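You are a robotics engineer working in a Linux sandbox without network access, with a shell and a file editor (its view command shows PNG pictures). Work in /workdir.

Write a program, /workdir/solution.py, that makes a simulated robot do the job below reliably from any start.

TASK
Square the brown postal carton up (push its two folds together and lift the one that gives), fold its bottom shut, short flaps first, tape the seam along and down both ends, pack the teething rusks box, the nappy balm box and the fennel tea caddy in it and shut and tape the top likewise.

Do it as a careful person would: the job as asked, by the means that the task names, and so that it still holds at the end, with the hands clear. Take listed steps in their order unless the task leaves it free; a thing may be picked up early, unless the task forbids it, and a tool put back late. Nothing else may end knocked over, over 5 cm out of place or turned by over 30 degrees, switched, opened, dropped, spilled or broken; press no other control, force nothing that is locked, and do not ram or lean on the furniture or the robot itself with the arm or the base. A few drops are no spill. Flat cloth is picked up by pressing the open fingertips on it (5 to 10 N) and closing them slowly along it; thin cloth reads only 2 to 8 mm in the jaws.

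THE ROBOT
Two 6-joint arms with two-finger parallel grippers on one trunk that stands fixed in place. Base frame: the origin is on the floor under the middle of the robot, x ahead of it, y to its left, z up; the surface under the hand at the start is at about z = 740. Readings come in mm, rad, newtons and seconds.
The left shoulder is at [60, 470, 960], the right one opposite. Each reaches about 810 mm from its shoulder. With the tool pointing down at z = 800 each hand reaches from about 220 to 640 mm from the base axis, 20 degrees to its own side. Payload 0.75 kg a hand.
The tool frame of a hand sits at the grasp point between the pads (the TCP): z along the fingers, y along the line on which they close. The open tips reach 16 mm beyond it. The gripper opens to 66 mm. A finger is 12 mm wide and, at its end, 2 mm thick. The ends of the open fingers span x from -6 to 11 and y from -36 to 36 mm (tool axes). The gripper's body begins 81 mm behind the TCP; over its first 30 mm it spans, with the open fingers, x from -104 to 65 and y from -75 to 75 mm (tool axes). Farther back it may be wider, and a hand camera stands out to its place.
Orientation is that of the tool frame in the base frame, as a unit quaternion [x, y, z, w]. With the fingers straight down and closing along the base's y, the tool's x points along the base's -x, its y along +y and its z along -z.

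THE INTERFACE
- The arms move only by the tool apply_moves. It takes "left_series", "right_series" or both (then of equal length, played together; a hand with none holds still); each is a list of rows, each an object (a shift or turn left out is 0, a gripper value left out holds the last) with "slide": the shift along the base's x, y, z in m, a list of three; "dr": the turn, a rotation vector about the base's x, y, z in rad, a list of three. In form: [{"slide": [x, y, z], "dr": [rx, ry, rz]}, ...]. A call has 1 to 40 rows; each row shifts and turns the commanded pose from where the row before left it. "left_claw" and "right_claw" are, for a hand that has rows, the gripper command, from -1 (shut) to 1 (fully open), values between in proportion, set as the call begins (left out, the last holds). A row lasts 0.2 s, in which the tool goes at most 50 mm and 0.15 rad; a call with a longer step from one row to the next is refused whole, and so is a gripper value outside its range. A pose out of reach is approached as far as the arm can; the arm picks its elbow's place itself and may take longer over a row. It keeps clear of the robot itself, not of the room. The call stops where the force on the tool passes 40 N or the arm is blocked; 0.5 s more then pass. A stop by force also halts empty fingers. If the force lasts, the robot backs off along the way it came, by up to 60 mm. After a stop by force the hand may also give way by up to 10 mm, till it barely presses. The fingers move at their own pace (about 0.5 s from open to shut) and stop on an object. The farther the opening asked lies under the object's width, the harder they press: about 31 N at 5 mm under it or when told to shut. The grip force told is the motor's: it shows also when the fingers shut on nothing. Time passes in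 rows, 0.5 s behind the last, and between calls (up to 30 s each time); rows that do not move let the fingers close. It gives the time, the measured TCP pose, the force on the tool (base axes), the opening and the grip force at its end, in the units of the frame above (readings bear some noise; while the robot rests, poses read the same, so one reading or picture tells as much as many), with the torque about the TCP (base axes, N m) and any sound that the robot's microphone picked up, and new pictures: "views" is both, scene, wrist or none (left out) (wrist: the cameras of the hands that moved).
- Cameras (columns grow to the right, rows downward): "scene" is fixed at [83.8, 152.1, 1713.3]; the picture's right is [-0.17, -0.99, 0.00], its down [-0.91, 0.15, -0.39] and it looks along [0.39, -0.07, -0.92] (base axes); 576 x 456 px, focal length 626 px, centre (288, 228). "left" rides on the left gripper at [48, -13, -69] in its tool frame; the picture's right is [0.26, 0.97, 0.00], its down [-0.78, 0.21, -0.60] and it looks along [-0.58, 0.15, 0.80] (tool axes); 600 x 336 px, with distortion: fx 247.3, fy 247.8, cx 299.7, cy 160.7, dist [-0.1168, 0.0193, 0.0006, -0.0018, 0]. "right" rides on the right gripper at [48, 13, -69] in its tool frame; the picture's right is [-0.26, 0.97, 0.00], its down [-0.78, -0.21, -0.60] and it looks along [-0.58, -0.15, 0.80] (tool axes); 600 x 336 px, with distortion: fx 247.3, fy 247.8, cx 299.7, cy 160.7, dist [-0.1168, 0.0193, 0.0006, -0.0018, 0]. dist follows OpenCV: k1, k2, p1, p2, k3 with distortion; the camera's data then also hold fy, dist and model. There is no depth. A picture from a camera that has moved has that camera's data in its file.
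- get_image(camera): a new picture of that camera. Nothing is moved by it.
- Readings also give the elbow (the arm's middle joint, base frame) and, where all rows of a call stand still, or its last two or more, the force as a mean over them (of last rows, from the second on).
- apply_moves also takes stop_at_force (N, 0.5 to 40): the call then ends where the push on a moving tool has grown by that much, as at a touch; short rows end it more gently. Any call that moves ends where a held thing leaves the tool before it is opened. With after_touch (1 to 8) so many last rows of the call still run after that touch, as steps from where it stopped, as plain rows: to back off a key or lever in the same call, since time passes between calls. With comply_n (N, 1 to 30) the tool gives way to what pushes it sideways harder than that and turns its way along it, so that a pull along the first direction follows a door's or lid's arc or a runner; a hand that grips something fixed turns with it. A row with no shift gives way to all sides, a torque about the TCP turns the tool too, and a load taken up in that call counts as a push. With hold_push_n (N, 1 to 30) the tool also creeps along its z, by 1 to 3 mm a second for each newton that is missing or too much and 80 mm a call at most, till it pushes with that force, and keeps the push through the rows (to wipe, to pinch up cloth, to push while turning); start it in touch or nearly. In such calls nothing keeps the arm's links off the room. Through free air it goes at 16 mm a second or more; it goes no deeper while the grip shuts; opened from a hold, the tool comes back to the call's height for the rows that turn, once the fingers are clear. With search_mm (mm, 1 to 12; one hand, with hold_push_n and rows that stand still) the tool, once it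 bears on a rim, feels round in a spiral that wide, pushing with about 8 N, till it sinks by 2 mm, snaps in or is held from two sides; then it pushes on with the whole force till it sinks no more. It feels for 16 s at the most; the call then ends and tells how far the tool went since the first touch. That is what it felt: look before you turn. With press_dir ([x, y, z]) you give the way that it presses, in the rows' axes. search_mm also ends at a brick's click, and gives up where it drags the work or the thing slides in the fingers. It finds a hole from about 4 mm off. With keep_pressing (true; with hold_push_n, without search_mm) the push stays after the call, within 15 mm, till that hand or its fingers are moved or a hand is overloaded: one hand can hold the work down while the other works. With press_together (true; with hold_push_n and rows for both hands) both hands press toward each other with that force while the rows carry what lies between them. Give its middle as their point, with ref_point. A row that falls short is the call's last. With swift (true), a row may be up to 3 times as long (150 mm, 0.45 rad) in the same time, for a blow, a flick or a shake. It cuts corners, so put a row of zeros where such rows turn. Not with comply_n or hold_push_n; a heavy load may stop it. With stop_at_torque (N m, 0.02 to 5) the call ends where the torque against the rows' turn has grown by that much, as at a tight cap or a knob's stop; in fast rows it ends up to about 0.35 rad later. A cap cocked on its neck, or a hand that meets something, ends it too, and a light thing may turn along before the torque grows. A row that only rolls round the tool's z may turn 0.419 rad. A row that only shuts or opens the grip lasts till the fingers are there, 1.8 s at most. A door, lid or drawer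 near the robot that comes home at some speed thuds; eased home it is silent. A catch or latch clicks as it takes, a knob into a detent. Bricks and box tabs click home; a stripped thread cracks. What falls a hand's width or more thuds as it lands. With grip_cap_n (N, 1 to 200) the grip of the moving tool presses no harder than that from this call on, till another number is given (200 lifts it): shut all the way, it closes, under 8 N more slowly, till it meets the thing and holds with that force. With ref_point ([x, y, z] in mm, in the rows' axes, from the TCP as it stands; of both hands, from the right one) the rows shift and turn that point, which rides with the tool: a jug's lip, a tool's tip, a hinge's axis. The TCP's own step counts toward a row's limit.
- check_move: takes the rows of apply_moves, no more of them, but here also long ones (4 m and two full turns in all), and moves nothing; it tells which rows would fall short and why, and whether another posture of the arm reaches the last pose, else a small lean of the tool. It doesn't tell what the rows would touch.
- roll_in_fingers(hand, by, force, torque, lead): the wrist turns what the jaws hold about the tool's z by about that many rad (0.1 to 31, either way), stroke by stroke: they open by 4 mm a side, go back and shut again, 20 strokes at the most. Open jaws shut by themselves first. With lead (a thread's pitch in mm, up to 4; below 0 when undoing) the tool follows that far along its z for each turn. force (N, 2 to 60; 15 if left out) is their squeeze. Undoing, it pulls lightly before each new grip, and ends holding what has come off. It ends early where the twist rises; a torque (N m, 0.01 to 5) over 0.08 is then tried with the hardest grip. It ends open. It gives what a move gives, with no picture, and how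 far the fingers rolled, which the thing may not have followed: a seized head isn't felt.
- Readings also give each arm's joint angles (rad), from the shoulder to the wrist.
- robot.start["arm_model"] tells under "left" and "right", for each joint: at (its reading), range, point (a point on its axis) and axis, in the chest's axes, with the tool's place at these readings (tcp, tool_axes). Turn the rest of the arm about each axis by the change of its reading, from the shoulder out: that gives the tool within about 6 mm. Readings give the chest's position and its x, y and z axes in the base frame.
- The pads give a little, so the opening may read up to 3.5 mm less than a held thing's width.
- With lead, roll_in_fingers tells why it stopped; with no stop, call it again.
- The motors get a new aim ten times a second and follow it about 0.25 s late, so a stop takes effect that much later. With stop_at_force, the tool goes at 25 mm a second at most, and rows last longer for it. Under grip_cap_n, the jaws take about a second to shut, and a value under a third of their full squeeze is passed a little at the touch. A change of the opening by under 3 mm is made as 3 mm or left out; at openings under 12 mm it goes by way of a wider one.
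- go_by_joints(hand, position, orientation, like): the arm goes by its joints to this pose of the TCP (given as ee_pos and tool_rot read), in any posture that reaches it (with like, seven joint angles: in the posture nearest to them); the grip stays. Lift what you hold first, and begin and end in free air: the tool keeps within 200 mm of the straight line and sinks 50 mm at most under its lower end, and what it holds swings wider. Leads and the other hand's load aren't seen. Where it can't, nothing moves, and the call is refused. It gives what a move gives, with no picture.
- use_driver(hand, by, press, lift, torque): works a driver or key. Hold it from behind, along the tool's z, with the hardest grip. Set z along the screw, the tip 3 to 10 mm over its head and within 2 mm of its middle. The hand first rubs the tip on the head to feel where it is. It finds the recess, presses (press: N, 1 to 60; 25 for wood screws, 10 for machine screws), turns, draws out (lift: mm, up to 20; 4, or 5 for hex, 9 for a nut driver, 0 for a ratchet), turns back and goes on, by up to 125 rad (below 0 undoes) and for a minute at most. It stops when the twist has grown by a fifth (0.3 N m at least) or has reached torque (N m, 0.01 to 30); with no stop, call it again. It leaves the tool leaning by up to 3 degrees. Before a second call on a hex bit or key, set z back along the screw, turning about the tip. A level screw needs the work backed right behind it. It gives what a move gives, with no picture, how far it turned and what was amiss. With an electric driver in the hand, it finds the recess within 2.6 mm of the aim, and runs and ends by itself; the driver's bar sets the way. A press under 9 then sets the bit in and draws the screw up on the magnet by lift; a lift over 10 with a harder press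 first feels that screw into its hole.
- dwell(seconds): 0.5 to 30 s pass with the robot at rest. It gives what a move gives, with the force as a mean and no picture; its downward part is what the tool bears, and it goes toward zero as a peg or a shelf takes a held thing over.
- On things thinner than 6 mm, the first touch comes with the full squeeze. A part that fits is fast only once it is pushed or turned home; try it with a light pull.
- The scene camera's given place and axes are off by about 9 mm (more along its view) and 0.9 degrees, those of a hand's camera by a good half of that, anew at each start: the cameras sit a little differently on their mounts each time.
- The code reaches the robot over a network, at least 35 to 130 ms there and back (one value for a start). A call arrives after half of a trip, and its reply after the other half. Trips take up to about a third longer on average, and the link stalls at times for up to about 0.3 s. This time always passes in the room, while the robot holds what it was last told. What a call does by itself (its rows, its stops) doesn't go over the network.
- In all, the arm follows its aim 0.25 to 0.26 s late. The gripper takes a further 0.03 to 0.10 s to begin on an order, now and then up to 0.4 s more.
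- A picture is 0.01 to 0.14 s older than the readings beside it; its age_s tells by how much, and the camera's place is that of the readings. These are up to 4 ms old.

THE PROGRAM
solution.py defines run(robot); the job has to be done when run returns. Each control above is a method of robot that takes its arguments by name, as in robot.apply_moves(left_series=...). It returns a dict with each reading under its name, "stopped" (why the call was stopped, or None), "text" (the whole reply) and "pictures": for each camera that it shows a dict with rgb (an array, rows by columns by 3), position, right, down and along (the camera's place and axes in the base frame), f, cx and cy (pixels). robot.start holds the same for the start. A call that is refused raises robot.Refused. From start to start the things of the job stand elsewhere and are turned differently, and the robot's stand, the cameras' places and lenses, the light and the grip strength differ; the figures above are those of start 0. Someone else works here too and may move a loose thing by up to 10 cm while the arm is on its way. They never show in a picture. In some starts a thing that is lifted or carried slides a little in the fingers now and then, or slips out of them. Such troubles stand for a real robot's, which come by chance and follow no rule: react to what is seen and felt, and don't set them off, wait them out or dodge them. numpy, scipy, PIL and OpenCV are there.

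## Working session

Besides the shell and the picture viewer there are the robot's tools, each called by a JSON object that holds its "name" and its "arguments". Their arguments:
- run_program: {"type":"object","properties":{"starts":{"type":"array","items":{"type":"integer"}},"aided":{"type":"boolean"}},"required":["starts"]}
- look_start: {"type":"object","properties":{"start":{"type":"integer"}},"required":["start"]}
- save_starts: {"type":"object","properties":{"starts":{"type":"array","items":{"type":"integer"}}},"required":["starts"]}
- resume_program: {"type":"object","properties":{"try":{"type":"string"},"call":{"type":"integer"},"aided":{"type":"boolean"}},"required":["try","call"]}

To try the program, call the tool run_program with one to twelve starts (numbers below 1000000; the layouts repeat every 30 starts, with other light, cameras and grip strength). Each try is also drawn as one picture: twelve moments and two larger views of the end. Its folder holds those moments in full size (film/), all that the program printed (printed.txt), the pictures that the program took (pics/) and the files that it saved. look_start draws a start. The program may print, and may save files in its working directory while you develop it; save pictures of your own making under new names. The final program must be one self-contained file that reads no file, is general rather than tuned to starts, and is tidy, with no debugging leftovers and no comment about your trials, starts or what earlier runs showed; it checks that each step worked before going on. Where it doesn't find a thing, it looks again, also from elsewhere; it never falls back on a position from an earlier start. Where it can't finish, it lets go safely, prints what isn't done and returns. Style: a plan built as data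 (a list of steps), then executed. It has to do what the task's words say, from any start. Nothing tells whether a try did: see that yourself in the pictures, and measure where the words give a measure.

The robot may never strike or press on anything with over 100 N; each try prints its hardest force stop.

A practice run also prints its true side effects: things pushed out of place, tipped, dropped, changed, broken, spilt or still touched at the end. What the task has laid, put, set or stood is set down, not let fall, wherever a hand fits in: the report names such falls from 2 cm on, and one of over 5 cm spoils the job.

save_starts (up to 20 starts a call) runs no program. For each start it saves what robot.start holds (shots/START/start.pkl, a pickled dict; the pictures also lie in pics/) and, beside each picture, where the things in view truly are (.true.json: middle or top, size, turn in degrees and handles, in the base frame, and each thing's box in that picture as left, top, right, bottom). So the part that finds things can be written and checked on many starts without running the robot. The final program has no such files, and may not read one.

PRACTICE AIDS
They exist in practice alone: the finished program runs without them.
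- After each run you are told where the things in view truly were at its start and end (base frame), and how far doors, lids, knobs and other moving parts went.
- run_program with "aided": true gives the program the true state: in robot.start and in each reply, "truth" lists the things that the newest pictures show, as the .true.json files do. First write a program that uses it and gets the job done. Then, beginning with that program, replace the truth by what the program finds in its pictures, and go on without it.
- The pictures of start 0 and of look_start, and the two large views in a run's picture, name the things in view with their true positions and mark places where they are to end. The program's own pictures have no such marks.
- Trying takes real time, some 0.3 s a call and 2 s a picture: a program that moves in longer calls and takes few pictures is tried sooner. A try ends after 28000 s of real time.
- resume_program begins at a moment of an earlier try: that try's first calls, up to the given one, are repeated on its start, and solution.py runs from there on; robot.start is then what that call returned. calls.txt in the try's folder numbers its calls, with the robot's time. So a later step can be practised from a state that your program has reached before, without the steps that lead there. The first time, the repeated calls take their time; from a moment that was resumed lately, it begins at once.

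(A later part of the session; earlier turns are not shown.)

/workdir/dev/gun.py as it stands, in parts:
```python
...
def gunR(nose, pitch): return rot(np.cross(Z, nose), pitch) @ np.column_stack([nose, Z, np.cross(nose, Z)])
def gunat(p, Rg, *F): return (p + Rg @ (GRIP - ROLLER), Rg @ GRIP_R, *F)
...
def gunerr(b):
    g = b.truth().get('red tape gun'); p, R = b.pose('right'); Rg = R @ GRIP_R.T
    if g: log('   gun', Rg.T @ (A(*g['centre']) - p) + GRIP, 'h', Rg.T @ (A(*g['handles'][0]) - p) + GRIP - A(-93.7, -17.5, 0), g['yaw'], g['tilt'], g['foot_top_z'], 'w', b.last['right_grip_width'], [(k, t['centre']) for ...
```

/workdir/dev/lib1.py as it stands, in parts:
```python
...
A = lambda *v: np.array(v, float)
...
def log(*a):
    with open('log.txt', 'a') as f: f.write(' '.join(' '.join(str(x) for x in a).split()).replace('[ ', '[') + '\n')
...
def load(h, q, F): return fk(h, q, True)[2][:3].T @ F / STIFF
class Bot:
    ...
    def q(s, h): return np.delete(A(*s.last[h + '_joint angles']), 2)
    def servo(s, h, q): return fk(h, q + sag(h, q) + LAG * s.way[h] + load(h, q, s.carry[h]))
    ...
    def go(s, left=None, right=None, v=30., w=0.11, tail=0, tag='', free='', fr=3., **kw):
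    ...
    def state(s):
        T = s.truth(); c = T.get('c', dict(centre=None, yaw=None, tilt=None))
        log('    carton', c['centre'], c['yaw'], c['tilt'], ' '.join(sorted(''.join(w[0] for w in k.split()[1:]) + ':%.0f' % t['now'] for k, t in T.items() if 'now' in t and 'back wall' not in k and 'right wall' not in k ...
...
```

```bash
cd /workdir; cat dev/lib1.py; cat dev/sq.py; cat dev/gun.py; cat dev/m.py; cat dev/build.sh; cat dev/sheet.py
```

```text
import numpy as np, cv2, json, time, pickle
from scipy.spatial.transform import Rotation as Rot
np.set_printoptions(precision=1, suppress=True, linewidth=200)
A = lambda *v: np.array(v, float)
def unit(v):
    v = np.asarray(v, float); return v / np.linalg.norm(v)
def rot(axis, deg): return Rot.from_rotvec(unit(axis) * np.radians(deg)).as_matrix()
X, Y, Z = np.eye(3)
DOWN = np.diag([-1., 1., -1.])
def frame(z, y):
    z = unit(z); y = unit(np.asarray(y, float) - z * np.dot(y, z)); return np.column_stack([np.cross(y, z), y, z])
def framex(z, x):
    z = unit(z); x = unit(np.asarray(x, float) - z * np.dot(x, z)); return np.column_stack([x, np.cross(z, x), z])
def rv(R): return Rot.from_matrix(R).as_rotvec()
def RV(v): return Rot.from_rotvec(v).as_matrix()
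def Ry(a): c, s = np.cos(a), np.sin(a); return np.array([[c, 0, s], [0, 1, 0], [-s, 0, c]])
def Rz(a): c, s = np.cos(a), np.sin(a); return np.array([[c, -s, 0], [s, c, 0], [0, 0, 1]])
sind = lambda a: np.sin(np.radians(a)); cosd = lambda a: np.cos(np.radians(a))
SG = {'left': -1, 'right': 1}
LIM = np.array([[-3.05, 3.05], [-1.81, 1.22], [0.035, 3.1], [-3.05, 3.05], [-1.83, 2.19], [-3.05, 3.05]])
def fk(h, q, full=False):
    s = SG[h]; S = A(60, -470 * s, 960); R1 = Rz(s * q[0])
    E = S + R1 @ Ry(q[1]) @ A(59.55, 0, 300); R3 = R1 @ Ry(q[1] + q[2]); W = E + R3 @ A(0, 0, 300)
    R4 = R3 @ Rz(s * q[3]); R = R4 @ Ry(q[4]) @ Rz(s * q[5]); p = W + R @ A(0, 0, 199.7)
    if not full: return p, R
    ax = [s * Z, R1[:, 1], R1[:, 1], s * R3[:, 2], R4[:, 1], s * R[:, 2]]; pt = [S, S, E, W, W, W]
    J = np.array([np.r_[np.cross(a, p - o) / 1000, a] for a, o in zip(ax, pt)]).T
    return p, R, J, E, W
def ik(h, p, R, near=None):
    s = SG[h]; d = np.asarray(p) - R @ A(0, 0, 199.7) - A(60, -470 * s, 960)
    q1 = np.arctan2(d[1], d[0]); r = np.hypot(d[0], d[1]); D = np.hypot(r, d[2]); a, b = 305.85, 300.
    c = (D * D - a * a - b * b) / (2 * a * b)
    if abs(c) > 1: return None
    e = np.arccos(c); t = np.arctan2(r, d[2]) - np.arctan2(b * np.sin(e), a + b * c)
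    q2 = t - 0.196; q3 = e + 0.196
    M = (Rz(q1) @ Ry(q2 + q3)).T @ R
    q5 = np.arccos(np.clip(M[2, 2], -1, 1)); q4 = np.arctan2(M[1, 2], M[0, 2]); q6 = np.arctan2(M[2, 1], -M[2, 0])
    sols = [A(s * q1, q2, q3, s * q4, q5, s * q6), A(s * q1, q2, q3, s * (q4 + np.pi), -q5, s * (q6 + np.pi))]
    ref = np.zeros(6) if near is None else near
    for q in sols: q[[3, 5]] = ref[[3, 5]] + (q[[3, 5]] - ref[[3, 5]] + np.pi) % (2 * np.pi) - np.pi
    return min(sols, key=lambda q: np.abs(q - ref)[3:].sum())
LOG = []
def log(*a):
    with open('log.txt', 'a') as f: f.write(' '.join(' '.join(str(x) for x in a).split()).replace('[ ', '[') + '\n')
LAG = np.radians([0.16, 0.55, 0.38, 0.17, 0.14, 0.15])
STIFF = A(80, 220, 180, 20, 40, 15)
def sag(h, q):
    p, R, J, E, W = fk(h, q, True); S = A(60, -470 * SG[h], 960)
    g = lambda c, o, j: np.cross(c - o, Z) @ J[3:, j] / 1000
    return np.radians([0, 1.1 * g(E, S, 1) + 1.2 * g(W, S, 1) + 0.5 * g(p, S, 1), 0.4 * g(W, E, 2) + 1.2 * g(p, E, 2), 2.2 * g(p, W, 3), 1.2 * g(p, W, 4), 0])
def load(h, q, F): return fk(h, q, True)[2][:3].T @ F / STIFF
class Bot:
    def __init__(s, robot):
        s.r = robot; s.last = robot.start; s.n = 0; s.cmd = {}; s.aim = {}; s.way = {}; s.F = {}; s.carry = {h: np.zeros(3) for h in SG}
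        for h in SG:
            s.cmd[h] = s.pose(h); s.way[h] = np.zeros(6); s.F[h] = np.zeros(3); s.aim[h] = s.servo(h, ik(h, *s.pose(h), s.q(h)))
    def pose(s, h):
        return np.array(s.last[h + '_ee_pos'], float), Rot.from_quat(s.last[h + '_tool_rot']).as_matrix()
    def q(s, h): return np.delete(A(*s.last[h + '_joint angles']), 2)
    def servo(s, h, q): return fk(h, q + sag(h, q) + LAG * s.way[h] + load(h, q, s.carry[h]))
    def sync(s, h, gain=0.7):
        (p, R), (pc, Rc), (pa, Ra) = s.pose(h), s.cmd[h], s.aim[h]
        s.aim[h] = (pa + gain * (p - pc), RV(gain * rv(R @ Rc.T)) @ Ra)
    def go(s, left=None, right=None, v=30., w=0.11, tail=0, tag='', free='', fr=3., **kw):
        T = {h: t for h, t in (('left', left), ('right', right)) if t is not None}
        T = {h: (t if isinstance(t, list) else [t]) for h, t in T.items()}
        rows = {h: [] for h in T}; cm = {h: [] for h in T}; start = dict(s.cmd); Fs = dict(s.F)
        for k in range(max(len(t) for t in T.values())):
            d = {}; P0 = dict(s.cmd); F0 = dict(s.F)
            for h in T:
                p0, R0 = s.cmd[h]
                p1, R1, *F = T[h][min(k, len(T[h]) - 1)]; s.F[h] = np.array(F[0], float) if F else np.zeros(3)
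                p1 = p0 if p1 is None else np.array(p1, float); R1 = R0 if R1 is None else R1
                d[h] = (p1 - p0, rv(R1 @ R0.T)); s.cmd[h] = (p1, R1)
            n = int(np.ceil(max(max(np.linalg.norm(a) / v, np.linalg.norm(b) / w, np.linalg.norm(s.F[h] - F0[h]) / fr, 1) for h, (a, b) in d.items())))
            for h in T:
                cm[h] += [(P0[h][0] + d[h][0] * i / n, RV(d[h][1] * i / n) @ P0[h][1], F0[h] + (s.F[h] - F0[h]) * i / n) for i in range(1, n + 1)]
        for h in T:
            q = ik(h, *start[h], s.q(h)); bad = False
            if q is None: q = s.q(h)
            qt = q + load(h, q, Fs[h])
            for p, R, F in cm[h] + cm[h][-1:] * tail:
                q1 = ik(h, p, R, q)
                if q1 is None: log('!! reach', tag, h, p); raise RuntimeError('reach ' + tag)
                if not bad and ((q1 < LIM[:, 0]).any() or (q1 > LIM[:, 1]).any() or np.abs(q1 - q).max() > 0.5): log('!! joints', tag, h, p, np.degrees(q), np.degrees(q1)); bad = True
                q = q1; q1 = q + load(h, q, F); s.way[h] = np.clip(s.way[h] + (q1 - qt) / np.radians(0.15), -1, 1); qt = q1
                pa, Ra = s.servo(h, qt)
                dp, dr = pa - s.aim[h][0], rv(Ra @ s.aim[h][1].T)
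                dp = np.round(dp * min(1, 49 / (np.linalg.norm(dp) + 1e-9)), 1); dr = np.round(dr * min(1, 0.147 / (np.linalg.norm(dr) + 1e-9)), 3)
                s.aim[h] = (s.aim[h][0] + dp, RV(dr) @ s.aim[h][1])
                rows[h].append({'slide': list(np.round(dp / 1000, 4)), 'dr': list(dr)})
        n = len(rows[h]); views = kw.pop('views', None)
        for i in range(0, n, 40):
            k2 = dict(kw)
            if views and i + 40 >= n: k2['views'] = views
            s.last = s.r.apply_moves(**{h + '_series': rows[h][i:i + 40] for h in T}, **k2); s.n += 1
            if s.last['stopped']: log('STOP', s.last['stopped']); break
        for k in s.last:
            if not any(w in k for w in ('left', 'right', 'chest', 'text', 'time_s', 'stopped', 'truth', 'pictures', 'stops')) or 'short' in k: log('  >>', k, s.last[k])
        for h in T:
            s.show(h, tag)
            if s.last['stopped']: s.aim[h] = s.cmd[h] = s.pose(h); s.F[h] = np.zeros(3)
            elif h[0] in free: s.sync(h)
        return s.last
    def show(s, h, tag=''):
        p, R = s.pose(h)
        if not getattr(s, 'quiet', 0): log(s.n, tag, h[0], p.round().astype(int), 'e', p - s.cmd[h][0], '%.1f' % np.degrees(np.linalg.norm(rv(R @ s.cmd[h][1].T))), 'F', A(*s.last[h + '_force']).round().astype(int), *(('w', s.last[h + '_grip_width'], 'q', np.degrees(s.q(h)).round().astype(int)) if getattr(s, 'more', 0) else ()))
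    def truth(s): return {t['name'].replace('brown postal carton', 'c'): t for t in s.last['truth']}
    def state(s):
        T = s.truth(); c = T.get('c', dict(centre=None, yaw=None, tilt=None))
        log('    carton', c['centre'], c['yaw'], c['tilt'], ' '.join(sorted(''.join(w[0] for w in k.split()[1:]) + ':%.0f' % t['now'] for k, t in T.items() if 'now' in t and 'back wall' not in k and 'right wall' not in k and abs(t['now']) > 1.5)))
def look(hand, eye, target, up=Z):
    sg = 1 if hand == 'right' else -1
    C = np.column_stack([A(-0.26 * sg, 0.97, 0), A(-0.78, -0.21 * sg, -0.6), A(-0.58, -0.15 * sg, 0.8)])
    u, _, vt = np.linalg.svd(C); C = u @ vt
    al = unit(np.asarray(target, float) - eye); dn = unit(-np.asarray(up, float) + al * np.dot(up, al))
    R = np.column_stack([np.cross(dn, al), dn, al]) @ C.T
    return np.asarray(eye, float) - R @ A(48, 13 * sg, -69), R
def tip(p, R, *F): return (np.asarray(p, float) - R @ A(0, 0, 16), R, *F)
def tipat(b, h): p, R = b.pose(h); return p + 16 * R[:, 2]
def lean(t, w): return framex(-Z * cosd(t) + w * sind(t), np.cross(Z, w) * np.sign(w[1]))
def square(b, top=120):
    c = b.truth()['c']; C = A(*c['centre'][:2], 740); u = A(cosd(c['yaw']), sind(c['yaw']), 0); v = np.cross(Z, u)
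    RL = lambda t: lean(t, u); RR = lambda t: lean(t, -u)
    Rl, Rr = RL(16), RR(22); L = C - 122 * u; P = C + 292 * u
    b.go(left=tip(L - 8 * u + 90 * Z, Rl), right=tip(P + 8 * u + 90 * Z, Rr), free='lr', tail=1)
    b.go(left=tip(L - 8 * u + 20 * Z, Rl), right=tip(P + 8 * u + 20 * Z, Rr), free='lr', v=15, tail=1)
    b.go(left=tip(L - 8 * u - 6 * Z, Rl), right=tip(P + 8 * u - 6 * Z, Rr), v=5, tail=2)
    zl, zr = [tipat(b, h)[2] - 740 for h in ('left', 'right')]
    pl = tipat(b, 'left'); pr = P + (zr + 7.5) * Z
    b.go(left=tip(pl, Rl, -8 * Z), right=tip(pr + 10 * u, Rr), v=4, tail=1)
    b.go(right=tip(pr + 6 * u, Rr), v=2, tail=1, free='r')
    b.go(right=tip(pr - 11 * u, Rr), v=2, tail=1)
    b.go(left=tip(pl, Rl, 2 * u - 10 * Z), right=tip(pr - 9 * u, Rr, -4 * u), v=2, fr=1, tail=1); b.state()
    pr = pr + u * ((tipat(b, 'right') - pr) @ u)
    arc = lambda th: pr + 170 * (u * (cosd(th) - 1) + Z * (sind(th) - sind(2)))
    b.go(left=[tip(pl, Rl, 3 * u - 10 * Z), tip(pl, Rl, 6 * u - 12 * Z)], right=[tip(arc(10), RR(28), -6 * u), tip(arc(10), RR(28), -13 * u)], v=5, tail=2); b.state()
    for th, F, sh, tl, tr, dz in [(16, 10, 0, 16, 28, 0), (24, 6, 0, 16, 28, 0), (35, 4, 0, 16, 30, 0), (48, 3, 0, 16, 30, 1), (60, 3, 0, 16, 30, 2), (60, 3, 80, 16, 30, 2), (72, 2, 80, 30, 30, 3), (85, 2, 80, 40, 30, 4)]:
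        d = unit((240 + 170 * cosd(th)) * u + 170 * sind(th) * Z)
        b.go(right=tip(arc(th) + sh * u - dz * Z, RR(tr), -F * d), left=tip(pl + sh * u + (0 if th < 55 else 7) * Z, RL(tl), F * u / 2 - (F * Z if th < 55 else 0)), v=6, views='scene' if th in (60, 85) else None, tag=str(th)); b.state()
    zt = tipat(b, 'right')[2] - arc(85)[2]
    b.go(left=[tip(pl + 60 * u + 15 * Z, RL(40)), tip(pl + 20 * u + 70 * Z, RL(45)), tip(pl - 80 * u + 200 * Z, RL(45))], v=15, free='l'); b.state()
    b.go(right=[tip(arc(th) + sh * u + (zt - dz) * Z, RR(30)) for th, dz in [(90, 5), (97, 5), (105, 4), (113, 3), (120, 1), (127, 0), (132, 0)]], v=6, tail=2); b.state()
    for k in range(2): b.r.dwell(seconds=30)
    b.go(right=[tip(arc(th) + sh * u + (zt - dz) * Z, RR(30)) for th, dz in [(125, 0), (115, 1), (105, 2), (97, 2), (91, 1)]], v=6); b.state()
    b.go(right=tip(arc(90) + (sh + 20) * u + 40 * Z, RR(30)), v=6, free='r', views='scene'); b.state()
def hands(G, R, half, tilt, F, yawl=0, yawr=0):
    """G, R: clamp centre and frame (x = left-to-right axis, y = finger line)."""
    n, f = R[:, 0], R[:, 1]
    return tip(G - half * n, rot(f, tilt + yawl) @ frame(n, f), F * n), tip(G + half * n, rot(f, -tilt + yawr) @ frame(-n, -f), -F * n)
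def both(b, W, **kw): return b.go(left=[w[0] for w in W], right=[w[1] for w in W], **kw)
def stand(b):
    T = b.truth(); c = T['c']; th = T['c left wall']['now']; u = A(cosd(c['yaw']), sind(c['yaw']), 0); v = np.cross(Z, u); R = np.column_stack([u, v, Z])
    G = A(*c['centre'][:2], 740) + 120 * (u * cosd(th) + Z * sind(th))
    both(b, [hands(G + 120 * Z, R, 165, 35, 0), hands(G, R, 140, 25, 0)], left_claw=.6, right_claw=.6, free='lr', tail=1)
    both(b, [hands(G, R, 124, 25, 0), hands(G, R, 124, 25, 12)], v=4, fr=1, tail=1); b.state()
    both(b, [hands(G + 30 * Z, R, 124, 20, 12), hands(G + 90 * Z, R, 124, 0, 12)], v=10, views='scene'); b.state()
    E = A(G[0], G[1], 740 + 136.5) + 35 * v; R2 = rot(u, -90) @ R
    both(b, [hands(G + 90 * Z + 35 * v * k / 6, rot(u, -15 * k) @ R, 124, 0, 12) for k in range(1, 7)], views='scene'); b.state()
    both(b, [hands(E + 20 * Z, R2, 124, 0, 12)], v=10); b.state()
    both(b, [hands(E - 2 * Z, R2, 124, 0, 12)], v=4); b.state()
    both(b, [hands(E, R2, 124, 0, 0), hands(E, R2, 140, 0, 0)], v=5, fr=1); b.state()
    both(b, [hands(E + 40 * Z, R2, 165, 0, 0), hands(E + 180 * Z, R2, 200, 0, 0)], free='lr', views='scene'); b.state()
ROLLER = A(142.5, -51.5, 0); GRIP = A(-44, -17.5, 2); GRIP_R = rot(Y, -12) @ DOWN
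def gunR(nose, pitch): return rot(np.cross(Z, nose), pitch) @ np.column_stack([nose, Z, np.cross(nose, Z)])
def gunat(p, Rg, *F): return (p + Rg @ (GRIP - ROLLER), Rg @ GRIP_R, *F)
def slerp(R0, R1, t): return RV(rv(R1 @ R0.T) * t) @ R0
def raise_path(p, Rg):
    R1 = gunR(Rg[:, 0], 70); W = []
    for t in np.linspace(0, 1, 13):
        R = slerp(Rg, R1, t); c = R[2, 2]
        W.append(gunat(A(p[0], p[1], 740 + 29 * c + 12 * np.sqrt(1 - c * c) + max(0, 0.6 - c) * 150) - Rg[:, 0] * 110 * t, R))
    return W
def pick_gun(b):
    g = b.truth()['red tape gun']; Rg = rot(Z, g['yaw']); p = A(*g['centre']) + Rg @ ROLLER
    b.go(right=gunat(p + 130 * Z, Rg), right_claw=.6, free='r', tail=1)
    b.go(right=gunat(p + 45 * Z, Rg), free='r', v=20, tail=1)
    b.go(right=gunat(p, Rg), v=10, tail=1)
    b.go(right=gunat(p, Rg), right_claw=-1, tail=4)
    W = raise_path(p, Rg)
    for k in (1, 5, 9): b.go(right=W[k:k + 4], v=12, w=.06, tail=1); gunerr(b)
    return p, Rg
def gunerr(b):
    g = b.truth().get('red tape gun'); p, R = b.pose('right'); Rg = R @ GRIP_R.T
    if g: log('   gun', Rg.T @ (A(*g['centre']) - p) + GRIP, 'h', Rg.T @ (A(*g['handles'][0]) - p) + GRIP - A(-93.7, -17.5, 0), g['yaw'], g['tilt'], g['foot_top_z'], 'w', b.last['right_grip_width'], [(k, t['centre']) for k, t in b.truth().items() if 'tape' in k and 'gun' not in k])
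def run(robot):
    b = Bot(robot)
    b.go(left=([330, 350, 1000], DOWN), right=([380, -250, 1000], DOWN), views='scene', left_claw=1, right_claw=1, free='lr')
    p, Rg = pick_gun(b)
    S = A(520, -100, 755 + 12); n = X; pt = 50
    b.go(right=gunat(S + 100 * Z, gunR(n, pt)), left=look('left', A(440, 120, 900), S + A(-60, 0, 40)), v=15, w=.06, views='both', tail=2, free='lr'); gunerr(b)
    b.go(right=gunat(S + 25 * Z, gunR(n, pt)), v=10, tail=2, free='r'); gunerr(b)
    for dz in (10, 0, -10):
        b.go(right=gunat(S + dz * Z, gunR(n, pt)), v=4, tail=2); gunerr(b)
    b.quiet = 0
    for dx in (30, 80, 150):
        b.go(right=gunat(S - 10 * Z - dx * X, gunR(n, pt)), left=(None, None), v=6, tail=2, views='both'); gunerr(b); b.state()
    b.go(right=gunat(S + 40 * Z - 160 * X, gunR(n, pt)), left=(None, None), v=6, tail=2, views='both'); gunerr(b); b.state()
    for pt in (80, 110):
        b.go(right=gunat(S + 40 * Z - 160 * X, gunR(n, pt)), left=(None, None), v=12, w=.05, tail=2, views='both'); gunerr(b); b.state()
#!/bin/bash
cd /workdir/dev; cat "$@" > ../solution.py; python3 -m py_compile ../solution.py
import sys,cv2,numpy as np
# usage: sheet.py out cols scale files...
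out,cols,sc=sys.argv[1],int(sys.argv[2]),float(sys.argv[3])
ims=[]
for f in sys.argv[4:]:
    crop=None
    if '@' in f: f,c=f.split('@'); crop=[int(v) for v in c.split(',')]
    im=cv2.imread(f)
    if crop: im=im[crop[1]:crop[3],crop[0]:crop[2]]
    im=cv2.resize(im,None,fx=sc,fy=sc,interpolation=cv2.INTER_CUBIC if sc>1 else cv2.INTER_AREA)
    cv2.putText(im,f.split('/')[-1][:-4],(3,12),0,0.45,(0,255,255),1); ims.append(im)
H=max(i.shape[0] for i in ims);W=max(i.shape[1] for i in ims)
rows=(len(ims)+cols-1)//cols
S=np.zeros((H*rows,W*cols,3),np.uint8)
for k,i in enumerate(ims): S[k//cols*H:k//cols*H+i.shape[0],k%cols*W:k%cols*W+i.shape[1]]=i
cv2.imwrite('/workdir/pics/'+out+'.png',S)
```

```bash
cd /workdir; ls runs/028_start5/pics | head -50; P=runs/028_start5/pics; python3 dev/sheet.py a 2 1.0 $P/011_left.png $P/017_left.png $P/018_left.png $P/019_left.png $P/020_left.png $P/022_left.png; python3 dev/sheet.py b 3 0.9 $P/011_scene.png $P/017_scene.png $P/018_scene.png $P/019_scene.png $P/020_scene.png $P/022_scene.png
```

```text
000_left.json
000_left.png
000_right.json
000_right.png
000_scene.json
000_scene.png
001_scene.json
001_scene.png
011_left.json
011_left.png
011_right.json
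011_right.png
011_scene.json
011_scene.png
017_left.json
017_left.png
017_right.json
017_right.png
017_scene.json
017_scene.png
018_left.json
018_left.png
018_right.json
018_right.png
018_scene.json
018_scene.png
019_left.json
019_left.png
019_right.json
019_right.png
019_scene.json
019_scene.png
020_left.json
020_left.png
020_right.json
020_right.png
020_scene.json
020_scene.png
021_left.json
021_left.png
021_right.json
021_right.png
021_scene.json
021_scene.png
022_left.json
022_left.png
022_right.json
022_right.png
022_scene.json
022_scene.png
```

View /workdir/pics/a.png

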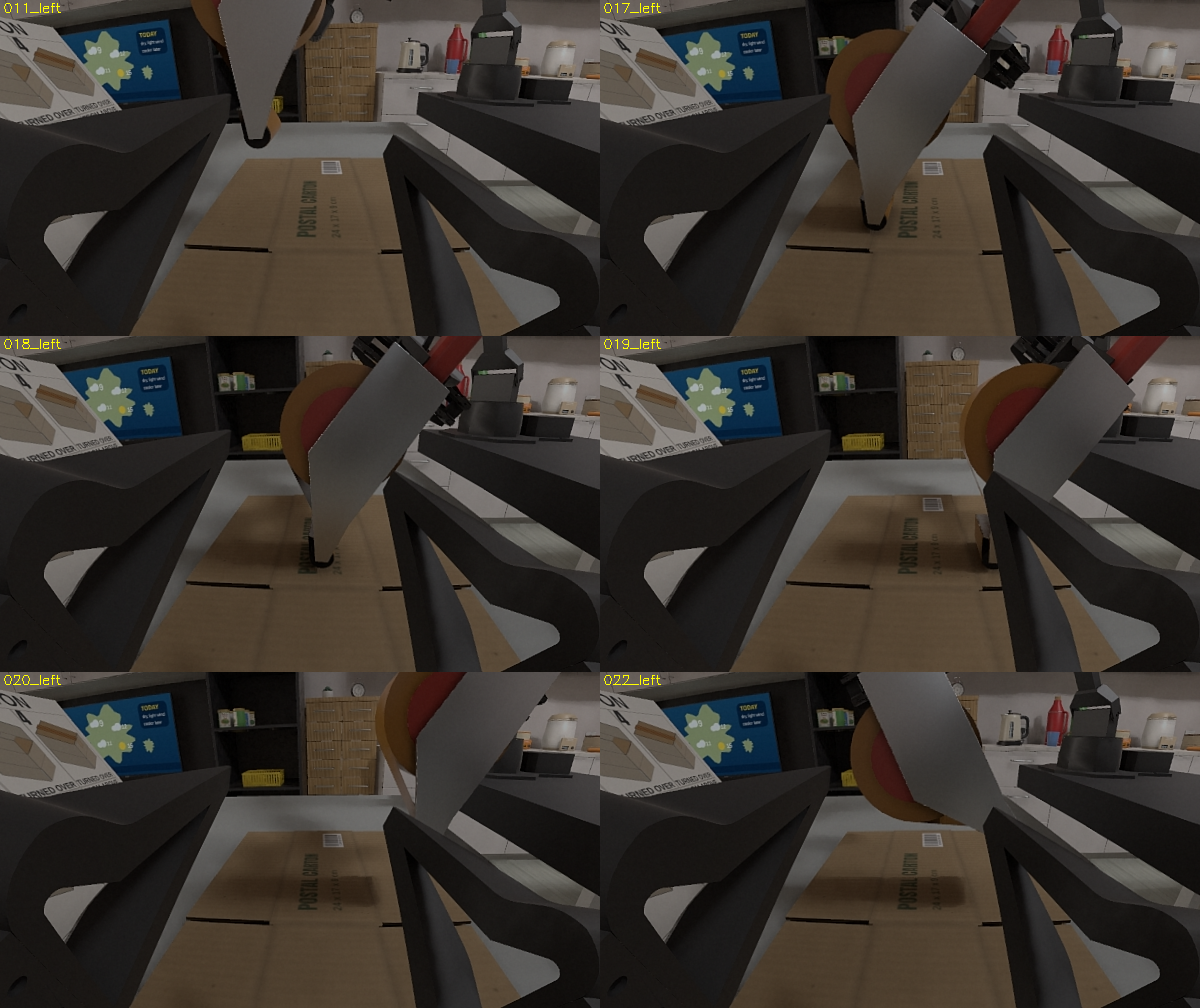

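View /workdir/pics/b.png

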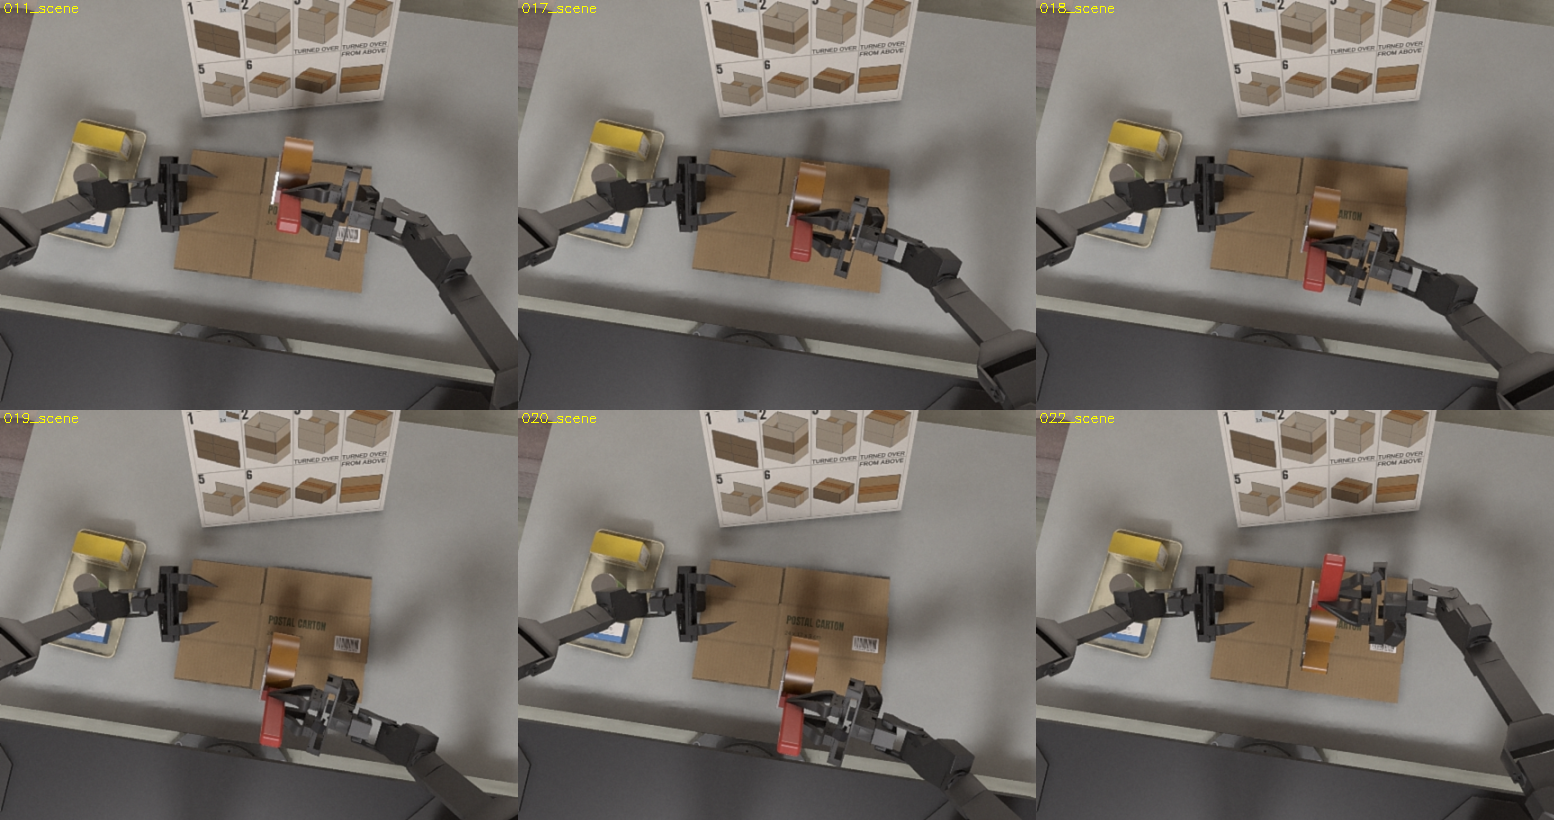

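```bash
cd /workdir; P=runs/028_start5/pics; python3 dev/sheet.py a 3 3.0 $P/011_left.png@180,0,360,170 $P/017_left.png@210,70,390,240 $P/018_left.png@260,70,440,240 $P/019_left.png@320,70,500,240 $P/020_left.png@320,0,500,170 $P/022_scene.png@250,170,430,340; python3 - <<E
import cv2,numpy as np
im=cv2.imread('/workdir/pics/a.png'); cv2.imwrite('/workdir/pics/a.png',(255*(im/255.)**0.6).astype(np.uint8))
E
cat runs/028_start5/log.txt | tail -40; ls pics | head -50
```

```text
gun [4. -1.5 4.3] h [3.5 5.8 3.5] -4.0 33 [732.0, 948.0] w 21.7 []
7 r [504 -420 933] e [-2.7 -2.4 -4.1] 1.5 F [-13 3 -3]
gun [1.5 1.4 5.5] h [0.4 6.4 5.5] -9.0 63 [751.0, 1069.0] w 21.7 []
8 r [546 -468 1025] e [-2.8 -1.4 -3.9] 1.5 F [-16 6 -3]
gun [-2.1 0.7 5.1] h [-2.5 4.6 6.1] 16.0 90 [826.0, 1156.0] w 21.7 []
9 l [455 46 879] e [8.4 4.3 10.7] 1.4 F [-8 10 15]
9 r [424 -102 1021] e [-1.8 0. -11. ] 2.6 F [7 3 -8]
gun [2.2 7.1 4.9] h [1. 14.1 4.4] 0.0 91 [836.0, 1162.0] w 21.7 []
10 r [426 -102 959] e [-0.7 -0.4 2. ] 0.2 F [0 0 0]
gun [3.5 8.6 5.6] h [2.3 15.5 4.5] 0.0 91 [778.0, 1101.0] w 21.7 []
11 r [425 -102 941] e [-1.2 -0.2 -0.8] 0.5 F [-2 -2 0]
gun [3.2 8.4 4.9] h [1.9 16.1 3.9] 0.0 91 [760.0, 1083.0] w 21.7 []
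12 r [425 -102 932] e [-1.2 0. 0.3] 0.4 F [-1 0 1]
gun [3.2 9.6 5. ] h [2. 16.1 4.1] 0.0 91 [751.0, 1074.0] w 21.7 []
13 r [426 -102 926] e [-0.7 0.3 4.6] 1.6 F [-3 -2 3]
gun [3.8 8.9 5.8] h [2.5 15.7 4. ] 0.0 91 [748.0, 1069.0] w 21.7 []
14 l [456 45 879] e [9.4 3.7 10.7] 1.6 F [-6 10 20]
14 r [398 -103 925] e [1.4 -1. 3.5] 2.4 F [8 3 -8]
gun [4. 9.6 5.3] h [3.4 15.7 3.9] 0.0 91 [748.0, 1067.0] w 21.7 []
carton None None None lw:2
15 l [456 45 879] e [9.4 3.8 10.8] 1.7 F [-5 10 20]
15 r [349 -103 925] e [2.5 -0.7 3.5] 2.6 F [8 4 -8]
gun [4.7 10.1 5.6] h [4. 16.5 3.2] -1.0 91 [748.0, 1067.0] w 21.7 []
carton None None None lw:2
16 l [456 45 879] e [9.5 3.8 10.8] 1.7 F [-5 10 20]
16 r [278 -102 926] e [1.4 -0.1 3.9] 2.2 F [6 4 -9]
gun [4.9 10.2 5.1] h [5. 16.8 2.7] -1.0 91 [748.0, 1067.0] w 21.7 []
carton None None None lw:2
17 l [456 45 879] e [9.5 3.8 10.8] 1.7 F [-6 10 19]
17 r [267 -103 971] e [0.4 -1.2 -1.1] 0.5 F [6 6 -11]
gun [4.1 9.2 4.6] h [3.5 17.2 3.2] -1.0 91 [790.0, 1112.0] w 21.7 []
carton None None None lw:2
18 l [456 45 879] e [9.2 3.7 10.8] 1.7 F [-4 8 17]
18 r [362 -103 997] e [0.5 -0.6 0.7] 1.0 F [-9 -4 -2]
gun [-2.6 5.5 3.2] h [-3.4 13.7 3.8] 3.0 90 [802.0, 1121.0] w 21.7 []
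carton None None None lw:2
19 l [456 45 879] e [8.9 3.5 10.7] 1.6 F [-7 9 18]
19 r [455 -103 972] e [-0.5 -0.7 1.9] 2.0 F [-10 -4 -1]
gun [-6.3 0.9 3. ] h [-7.2 8.6 4.7] 179.0 90 [766.0, 1097.0] w 21.7 []
carton None None None lw:2
a.png
b.png
s0.png
sheet0.png
sheet12.png
sheet18.png
sheet6.png
```

View /workdir/pics/a.png

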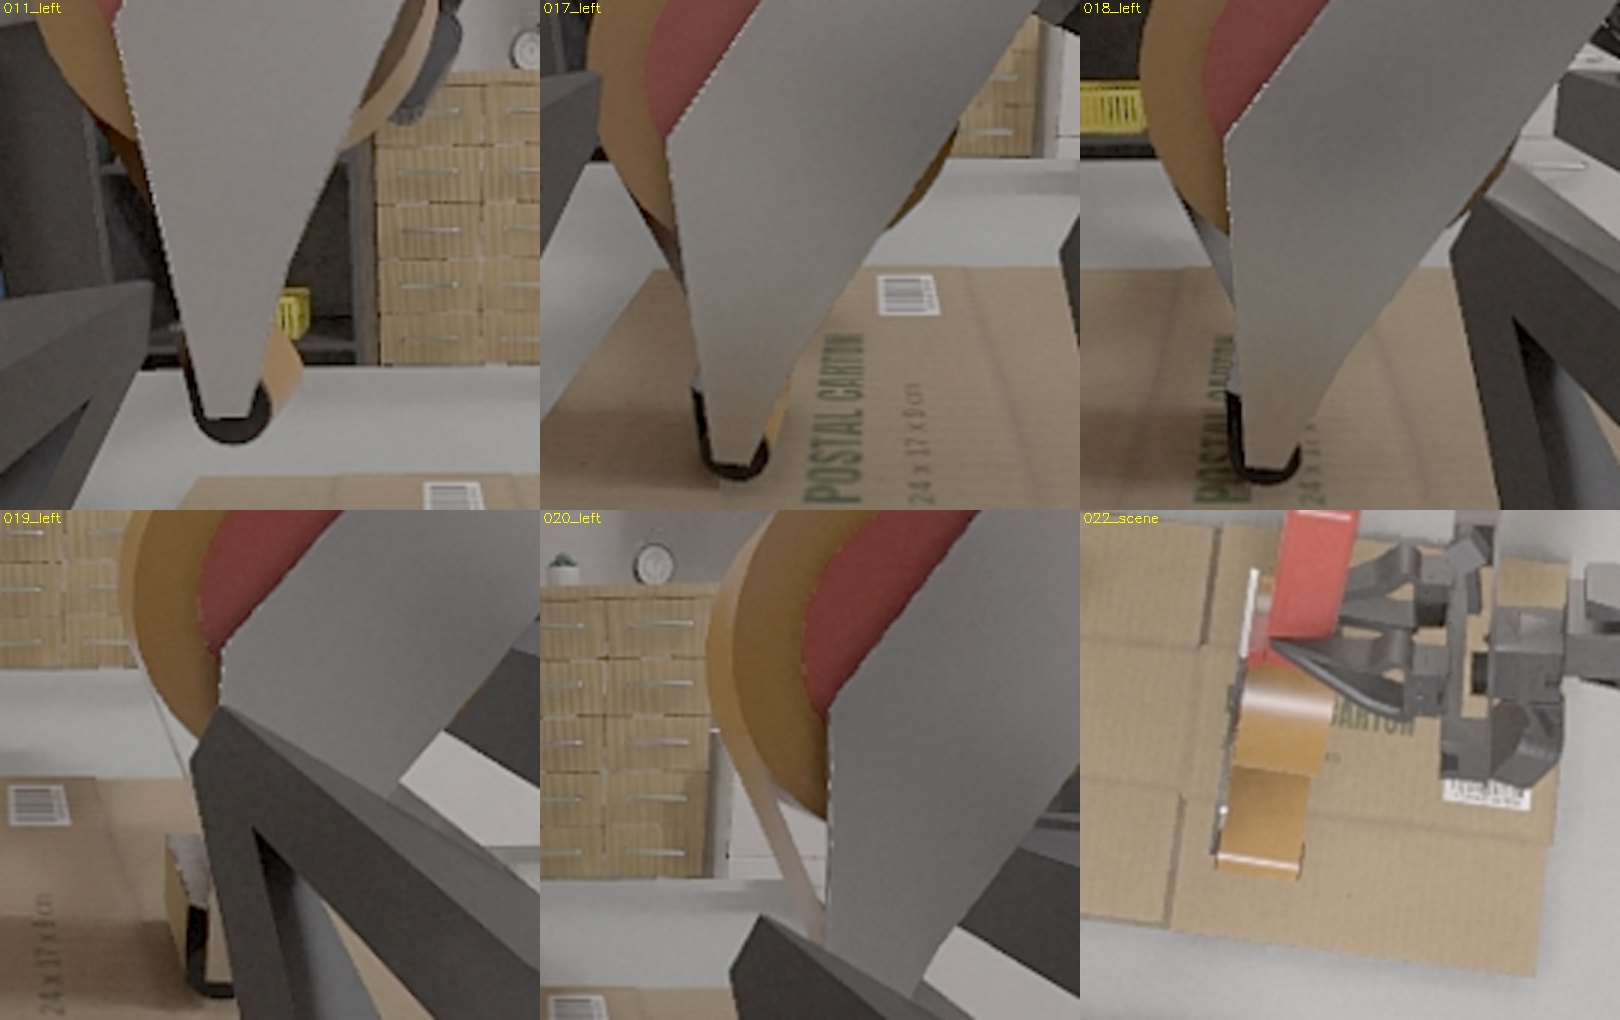

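```bash
cd /workdir; ls runs/003_start0/pics runs/004_start0/pics runs/005_start0/pics | head -80; cat runs/028_start5/printed.txt | head; cat runs/028_start5/calls.txt | head -30; cat shots/5/pics/*scene.true.json | python3 -c "
import json,sys
d=json.load(sys.stdin)
for t in (d if isinstance(d,list) else d['things']): print(t)"
```

```text
runs/003_start0/pics:
000_left.json
000_left.png
000_right.json
000_right.png
000_scene.json
000_scene.png
001_left.json
001_left.png
001_right.json
001_right.png
001_scene.json
001_scene.png
003_right.json
003_right.png
004_right.json
004_right.png
005_right.json
005_right.png
007_right.json
007_right.png
009_right.json
009_right.png
011_right.json
011_right.png
013_right.json
013_right.png
015_scene.json
015_scene.png

runs/004_start0/pics:
000_left.json
000_left.png
000_right.json
000_right.png
000_scene.json
000_scene.png
004_right.json
004_right.png
007_right.json
007_right.png
011_right.json
011_right.png
015_right.json
015_right.png
019_right.json
019_right.png
023_right.json
023_right.png
027_right.json
027_right.png

runs/005_start0/pics:
000_left.json
000_left.png
000_right.json
000_right.png
000_scene.json
000_scene.png
001_scene.json
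001_scene.png
006_scene.json
006_scene.png
008_left.json
008_left.png
008_right.json
008_right.png
008_scene.json
008_scene.png
009_left.json
009_left.png
009_right.json
009_right.png
009_scene.json
009_scene.png
010_scene.json
010_scene.png
011_right.json
011_right.png
011_scene.json
1 2.2 s apply_moves
2 4.8 s apply_moves
3 6.5 s apply_moves
4 8.3 s apply_moves
5 10.0 s apply_moves
6 13.2 s apply_moves
7 16.4 s apply_moves
8 19.6 s apply_moves
9 27.8 s apply_moves
10 30.4 s apply_moves
11 32.2 s apply_moves
12 33.8 s apply_moves
13 35.3 s apply_moves
14 37.3 s apply_moves
15 40.1 s apply_moves
16 43.5 s apply_moves
17 46.3 s apply_moves
18 49.5 s apply_moves
19 52.7 s apply_moves
{'name': 'brown postal carton', 'centre': [446.0, 0.0, 742.0], 'size': [240.0, 101.0, 4.0], 'yaw': -89.0, 'tilt': 0, 'foot_top_z': [740.0, 743.0]}
{'name': 'teething rusks box', 'centre': [556.0, 310.0, 779.0], 'size': [105.0, 46.0, 70.0], 'yaw': -95.0, 'tilt': 0, 'foot_top_z': [744.0, 814.0], 'box': [80, 135, 148, 180]}
{'name': 'brown postal carton inside', 'top': [401.0, -1.0, 828.0], 'size': [228.0, 158.0], 'yaw': -89.0}
{'name': 'nappy balm box', 'centre': [382.0, 325.0, 761.0], 'size': [110.0, 40.0, 34.0], 'yaw': -91.0, 'tilt': 0, 'foot_top_z': [744.0, 778.0], 'box': [64, 229, 124, 259]}
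{'name': 'fennel tea caddy', 'centre': [469.0, 317.0, 780.0], 'size': [53.0, 53.0, 72.0], 'yaw': -95.0, 'tilt': 0, 'foot_top_z': [744.0, 816.0], 'box': [83, 181, 120, 216]}
{'name': 'brown postal carton front bottom flap', 'centre': [352.0, -2.0, 742.0], 'handles': [[317.0, 36.0, 742.0]], 'moves': 'turns', 'axis': [-0.02, 1.0, 0.0], 'pivot': [395.0, -1.0, 742.0], 'now': 0.0, 'shut_open': [90.0, 0.0], 'box': [193, 298, 277, 310]}
{'name': 'brown postal carton left bottom flap', 'centre': [355.0, 33.0, 749.0], 'handles': [[321.0, 5.0, 750.0]], 'moves': 'turns', 'axis': [0.02, -1.0, 0.03], 'pivot': [399.0, 34.0, 749.0], 'now': 0.0, 'shut_open': [90.0, 0.0], 'box': [193, 254, 278, 308]}
{'name': 'brown postal carton back bottom flap', 'centre': [356.0, -172.0, 752.0], 'handles': [[322.0, -212.0, 752.0]], 'moves': 'turns', 'axis': [0.02, -1.0, 0.0], 'pivot': [399.0, -171.0, 752.0], 'now': 0.0, 'shut_open': [90.0, 0.0], 'box': [327, 271, 405, 325]}
{'name': 'brown postal carton left wall', 'centre': [445.0, 35.0, 749.0], 'moves': 'turns', 'axis': [-1.0, -0.02, 0.0], 'pivot': [447.0, -50.0, 750.0], 'now': 2.0, 'shut_open': [90.0, 0.0], 'box': [197, 207, 270, 256]}
{'name': 'brown postal carton back wall', 'centre': [450.0, -170.0, 752.0], 'moves': 'turns', 'axis': [-1.0, -0.02, 0.0], 'pivot': [453.0, -289.0, 750.0], 'now': 178.0, 'shut_open': [90.0, 0.0], 'box': [289, 216, 411, 282]}
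{'name': 'brown postal carton left top flap', 'centre': [535.0, 38.0, 749.0], 'handles': [[570.0, 38.0, 749.0]], 'moves': 'turns', 'axis': [-0.02, 1.0, -0.03], 'pivot': [492.0, 37.0, 749.0], 'now': 0.0, 'shut_open': [90.0, 0.0], 'box': [207, 167, 293, 215]}
{'name': 'brown postal carton front top flap', 'centre': [540.0, 3.0, 742.0], 'handles': [[575.0, 3.0, 742.0]], 'moves': 'turns', 'axis': [0.02, -1.0, 0.0], 'pivot': [497.0, 2.0, 742.0], 'now': 0.0, 'shut_open': [90.0, 0.0], 'box': [214, 166, 296, 180]}
{'name': 'brown postal carton back top flap', 'centre': [544.0, -167.0, 752.0], 'handles': [[579.0, -166.0, 752.0]], 'moves': 'turns', 'axis': [-0.02, 1.0, 0.0], 'pivot': [501.0, -168.0, 752.0], 'now': 0.0, 'shut_open': [90.0, 0.0], 'box': [296, 174, 412, 230]}
{'name': 'cream goods tray', 'centre': [471.0, 317.0, 747.0], 'size': [160.0, 270.0, 14.0], 'yaw': -95.0, 'tilt': 0, 'foot_top_z': [740.0, 754.0], 'box': [65, 132, 163, 276]}
```

```bash
cd /workdir; P=runs/003_start0/pics; python3 dev/sheet.py a 2 1.3 $P/003_right.png $P/004_right.png $P/005_right.png $P/007_right.png $P/009_right.png $P/011_right.png; python3 - <<E
import cv2,numpy as np
im=cv2.imread('/workdir/pics/a.png'); cv2.imwrite('/workdir/pics/a.png',(255*(im/255.)**0.7).astype(np.uint8))
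E
```

```text
(no output)
```

View /workdir/pics/a.png

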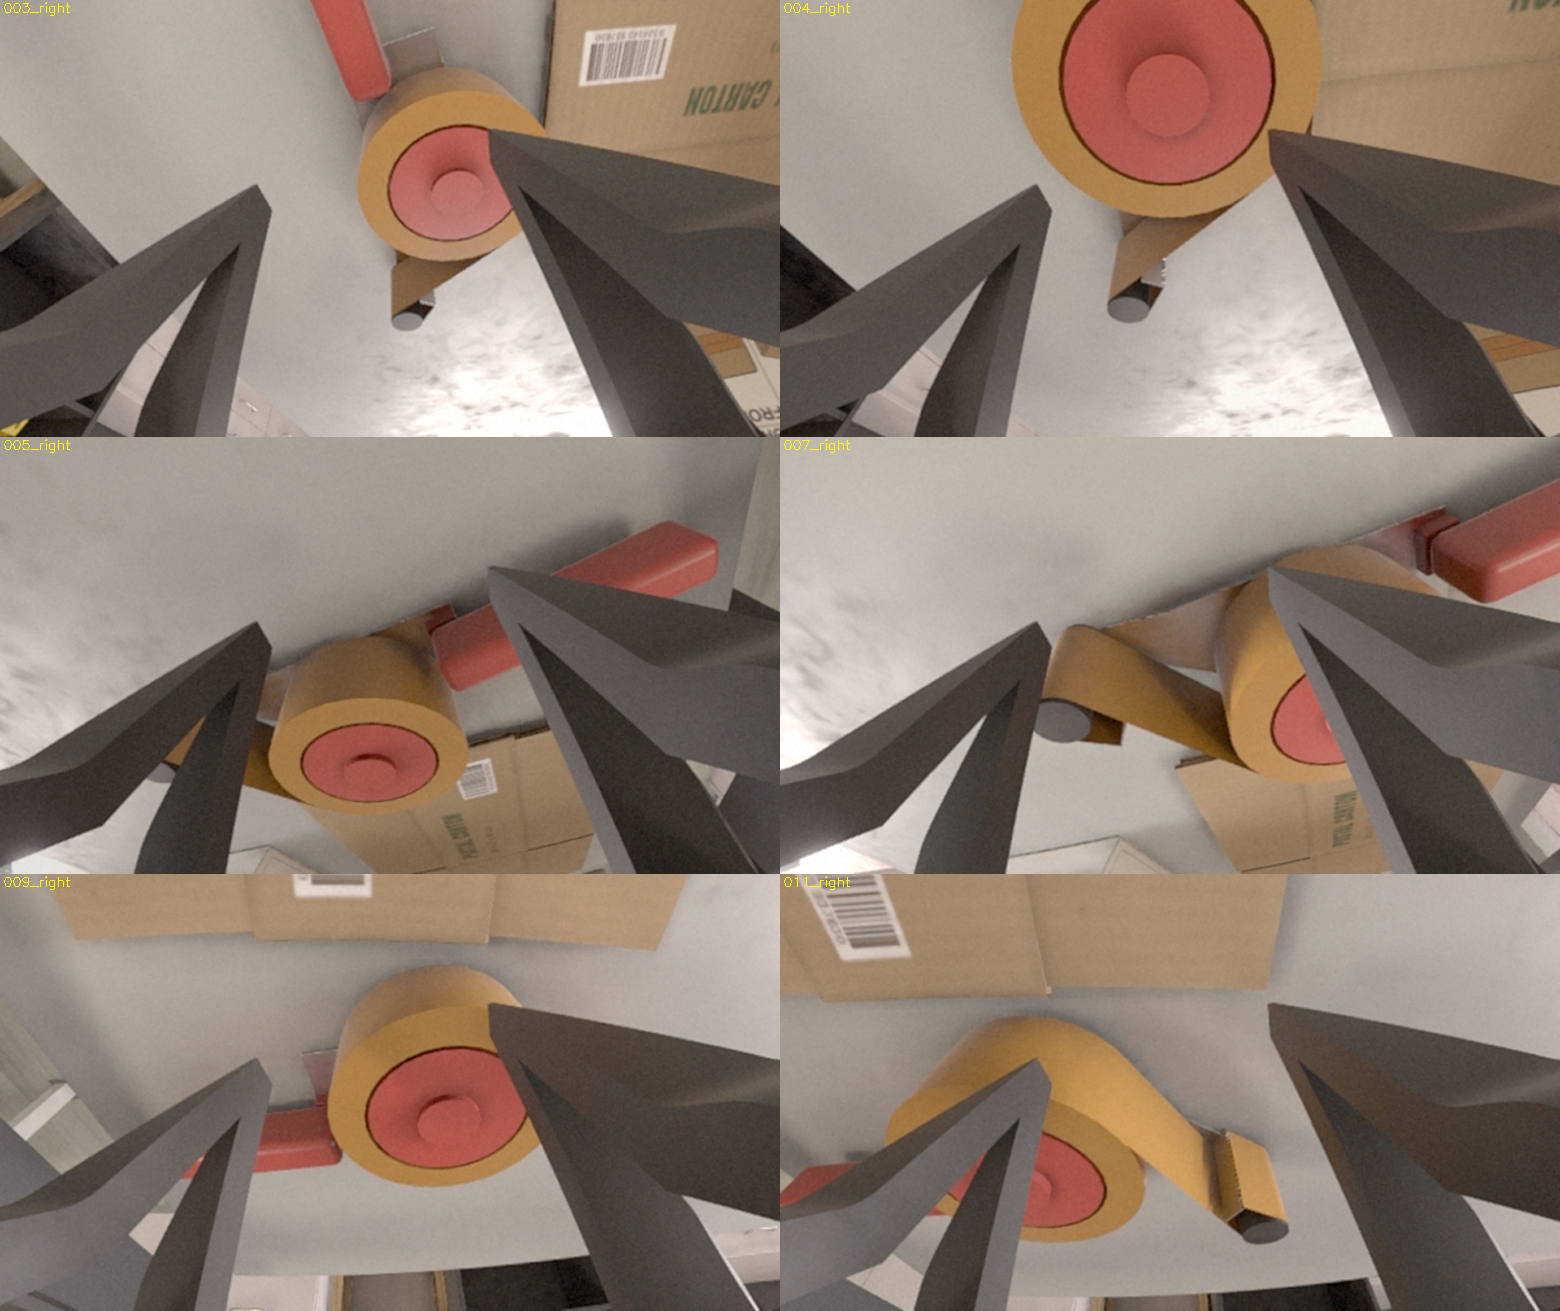

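```bash
cd /workdir; cat > dev/m.py <<'E'
def run(robot):
    b = Bot(robot); n = X; b.carry['right'] = 4 * Z; b.aim['right'] = b.servo('right', b.q('right'))
    S = A(500, -100, 755 + 12)
    for pt, y, F, x0, dx in ((50, -100, 18, 520, -70), (90, -170, 15, 480, -70), (135, -240, 12, 420, -70), (50, -240, 12, 480, 60)):
        S = A(x0, y, 767)
        b.go(right=gunat(S + 30 * Z, gunR(n, pt)), v=15, w=.06, tail=2, free='r')
        b.go(right=gunat(S + 2 * Z, gunR(n, pt)), v=5, tail=1)
        b.go(right=gunat(S + 2 * Z, gunR(n, pt), -F * Z), v=5, tail=4); gunerr(b)
        b.go(right=gunat(S + 2 * Z + dx * X, gunR(n, pt), -F * Z), left=(None, None), v=6, tail=2, views='both'); gunerr(b); b.state()
        log(b.last['text'][-400:])
        b.go(right=gunat(S + 40 * Z + dx * X, gunR(n, pt)), left=(None, None), v=6, tail=2, views='both'); gunerr(b); b.state()
E
dev/build.sh lib1.py sq.py gun.py m.py
```

```text
(no output)
```

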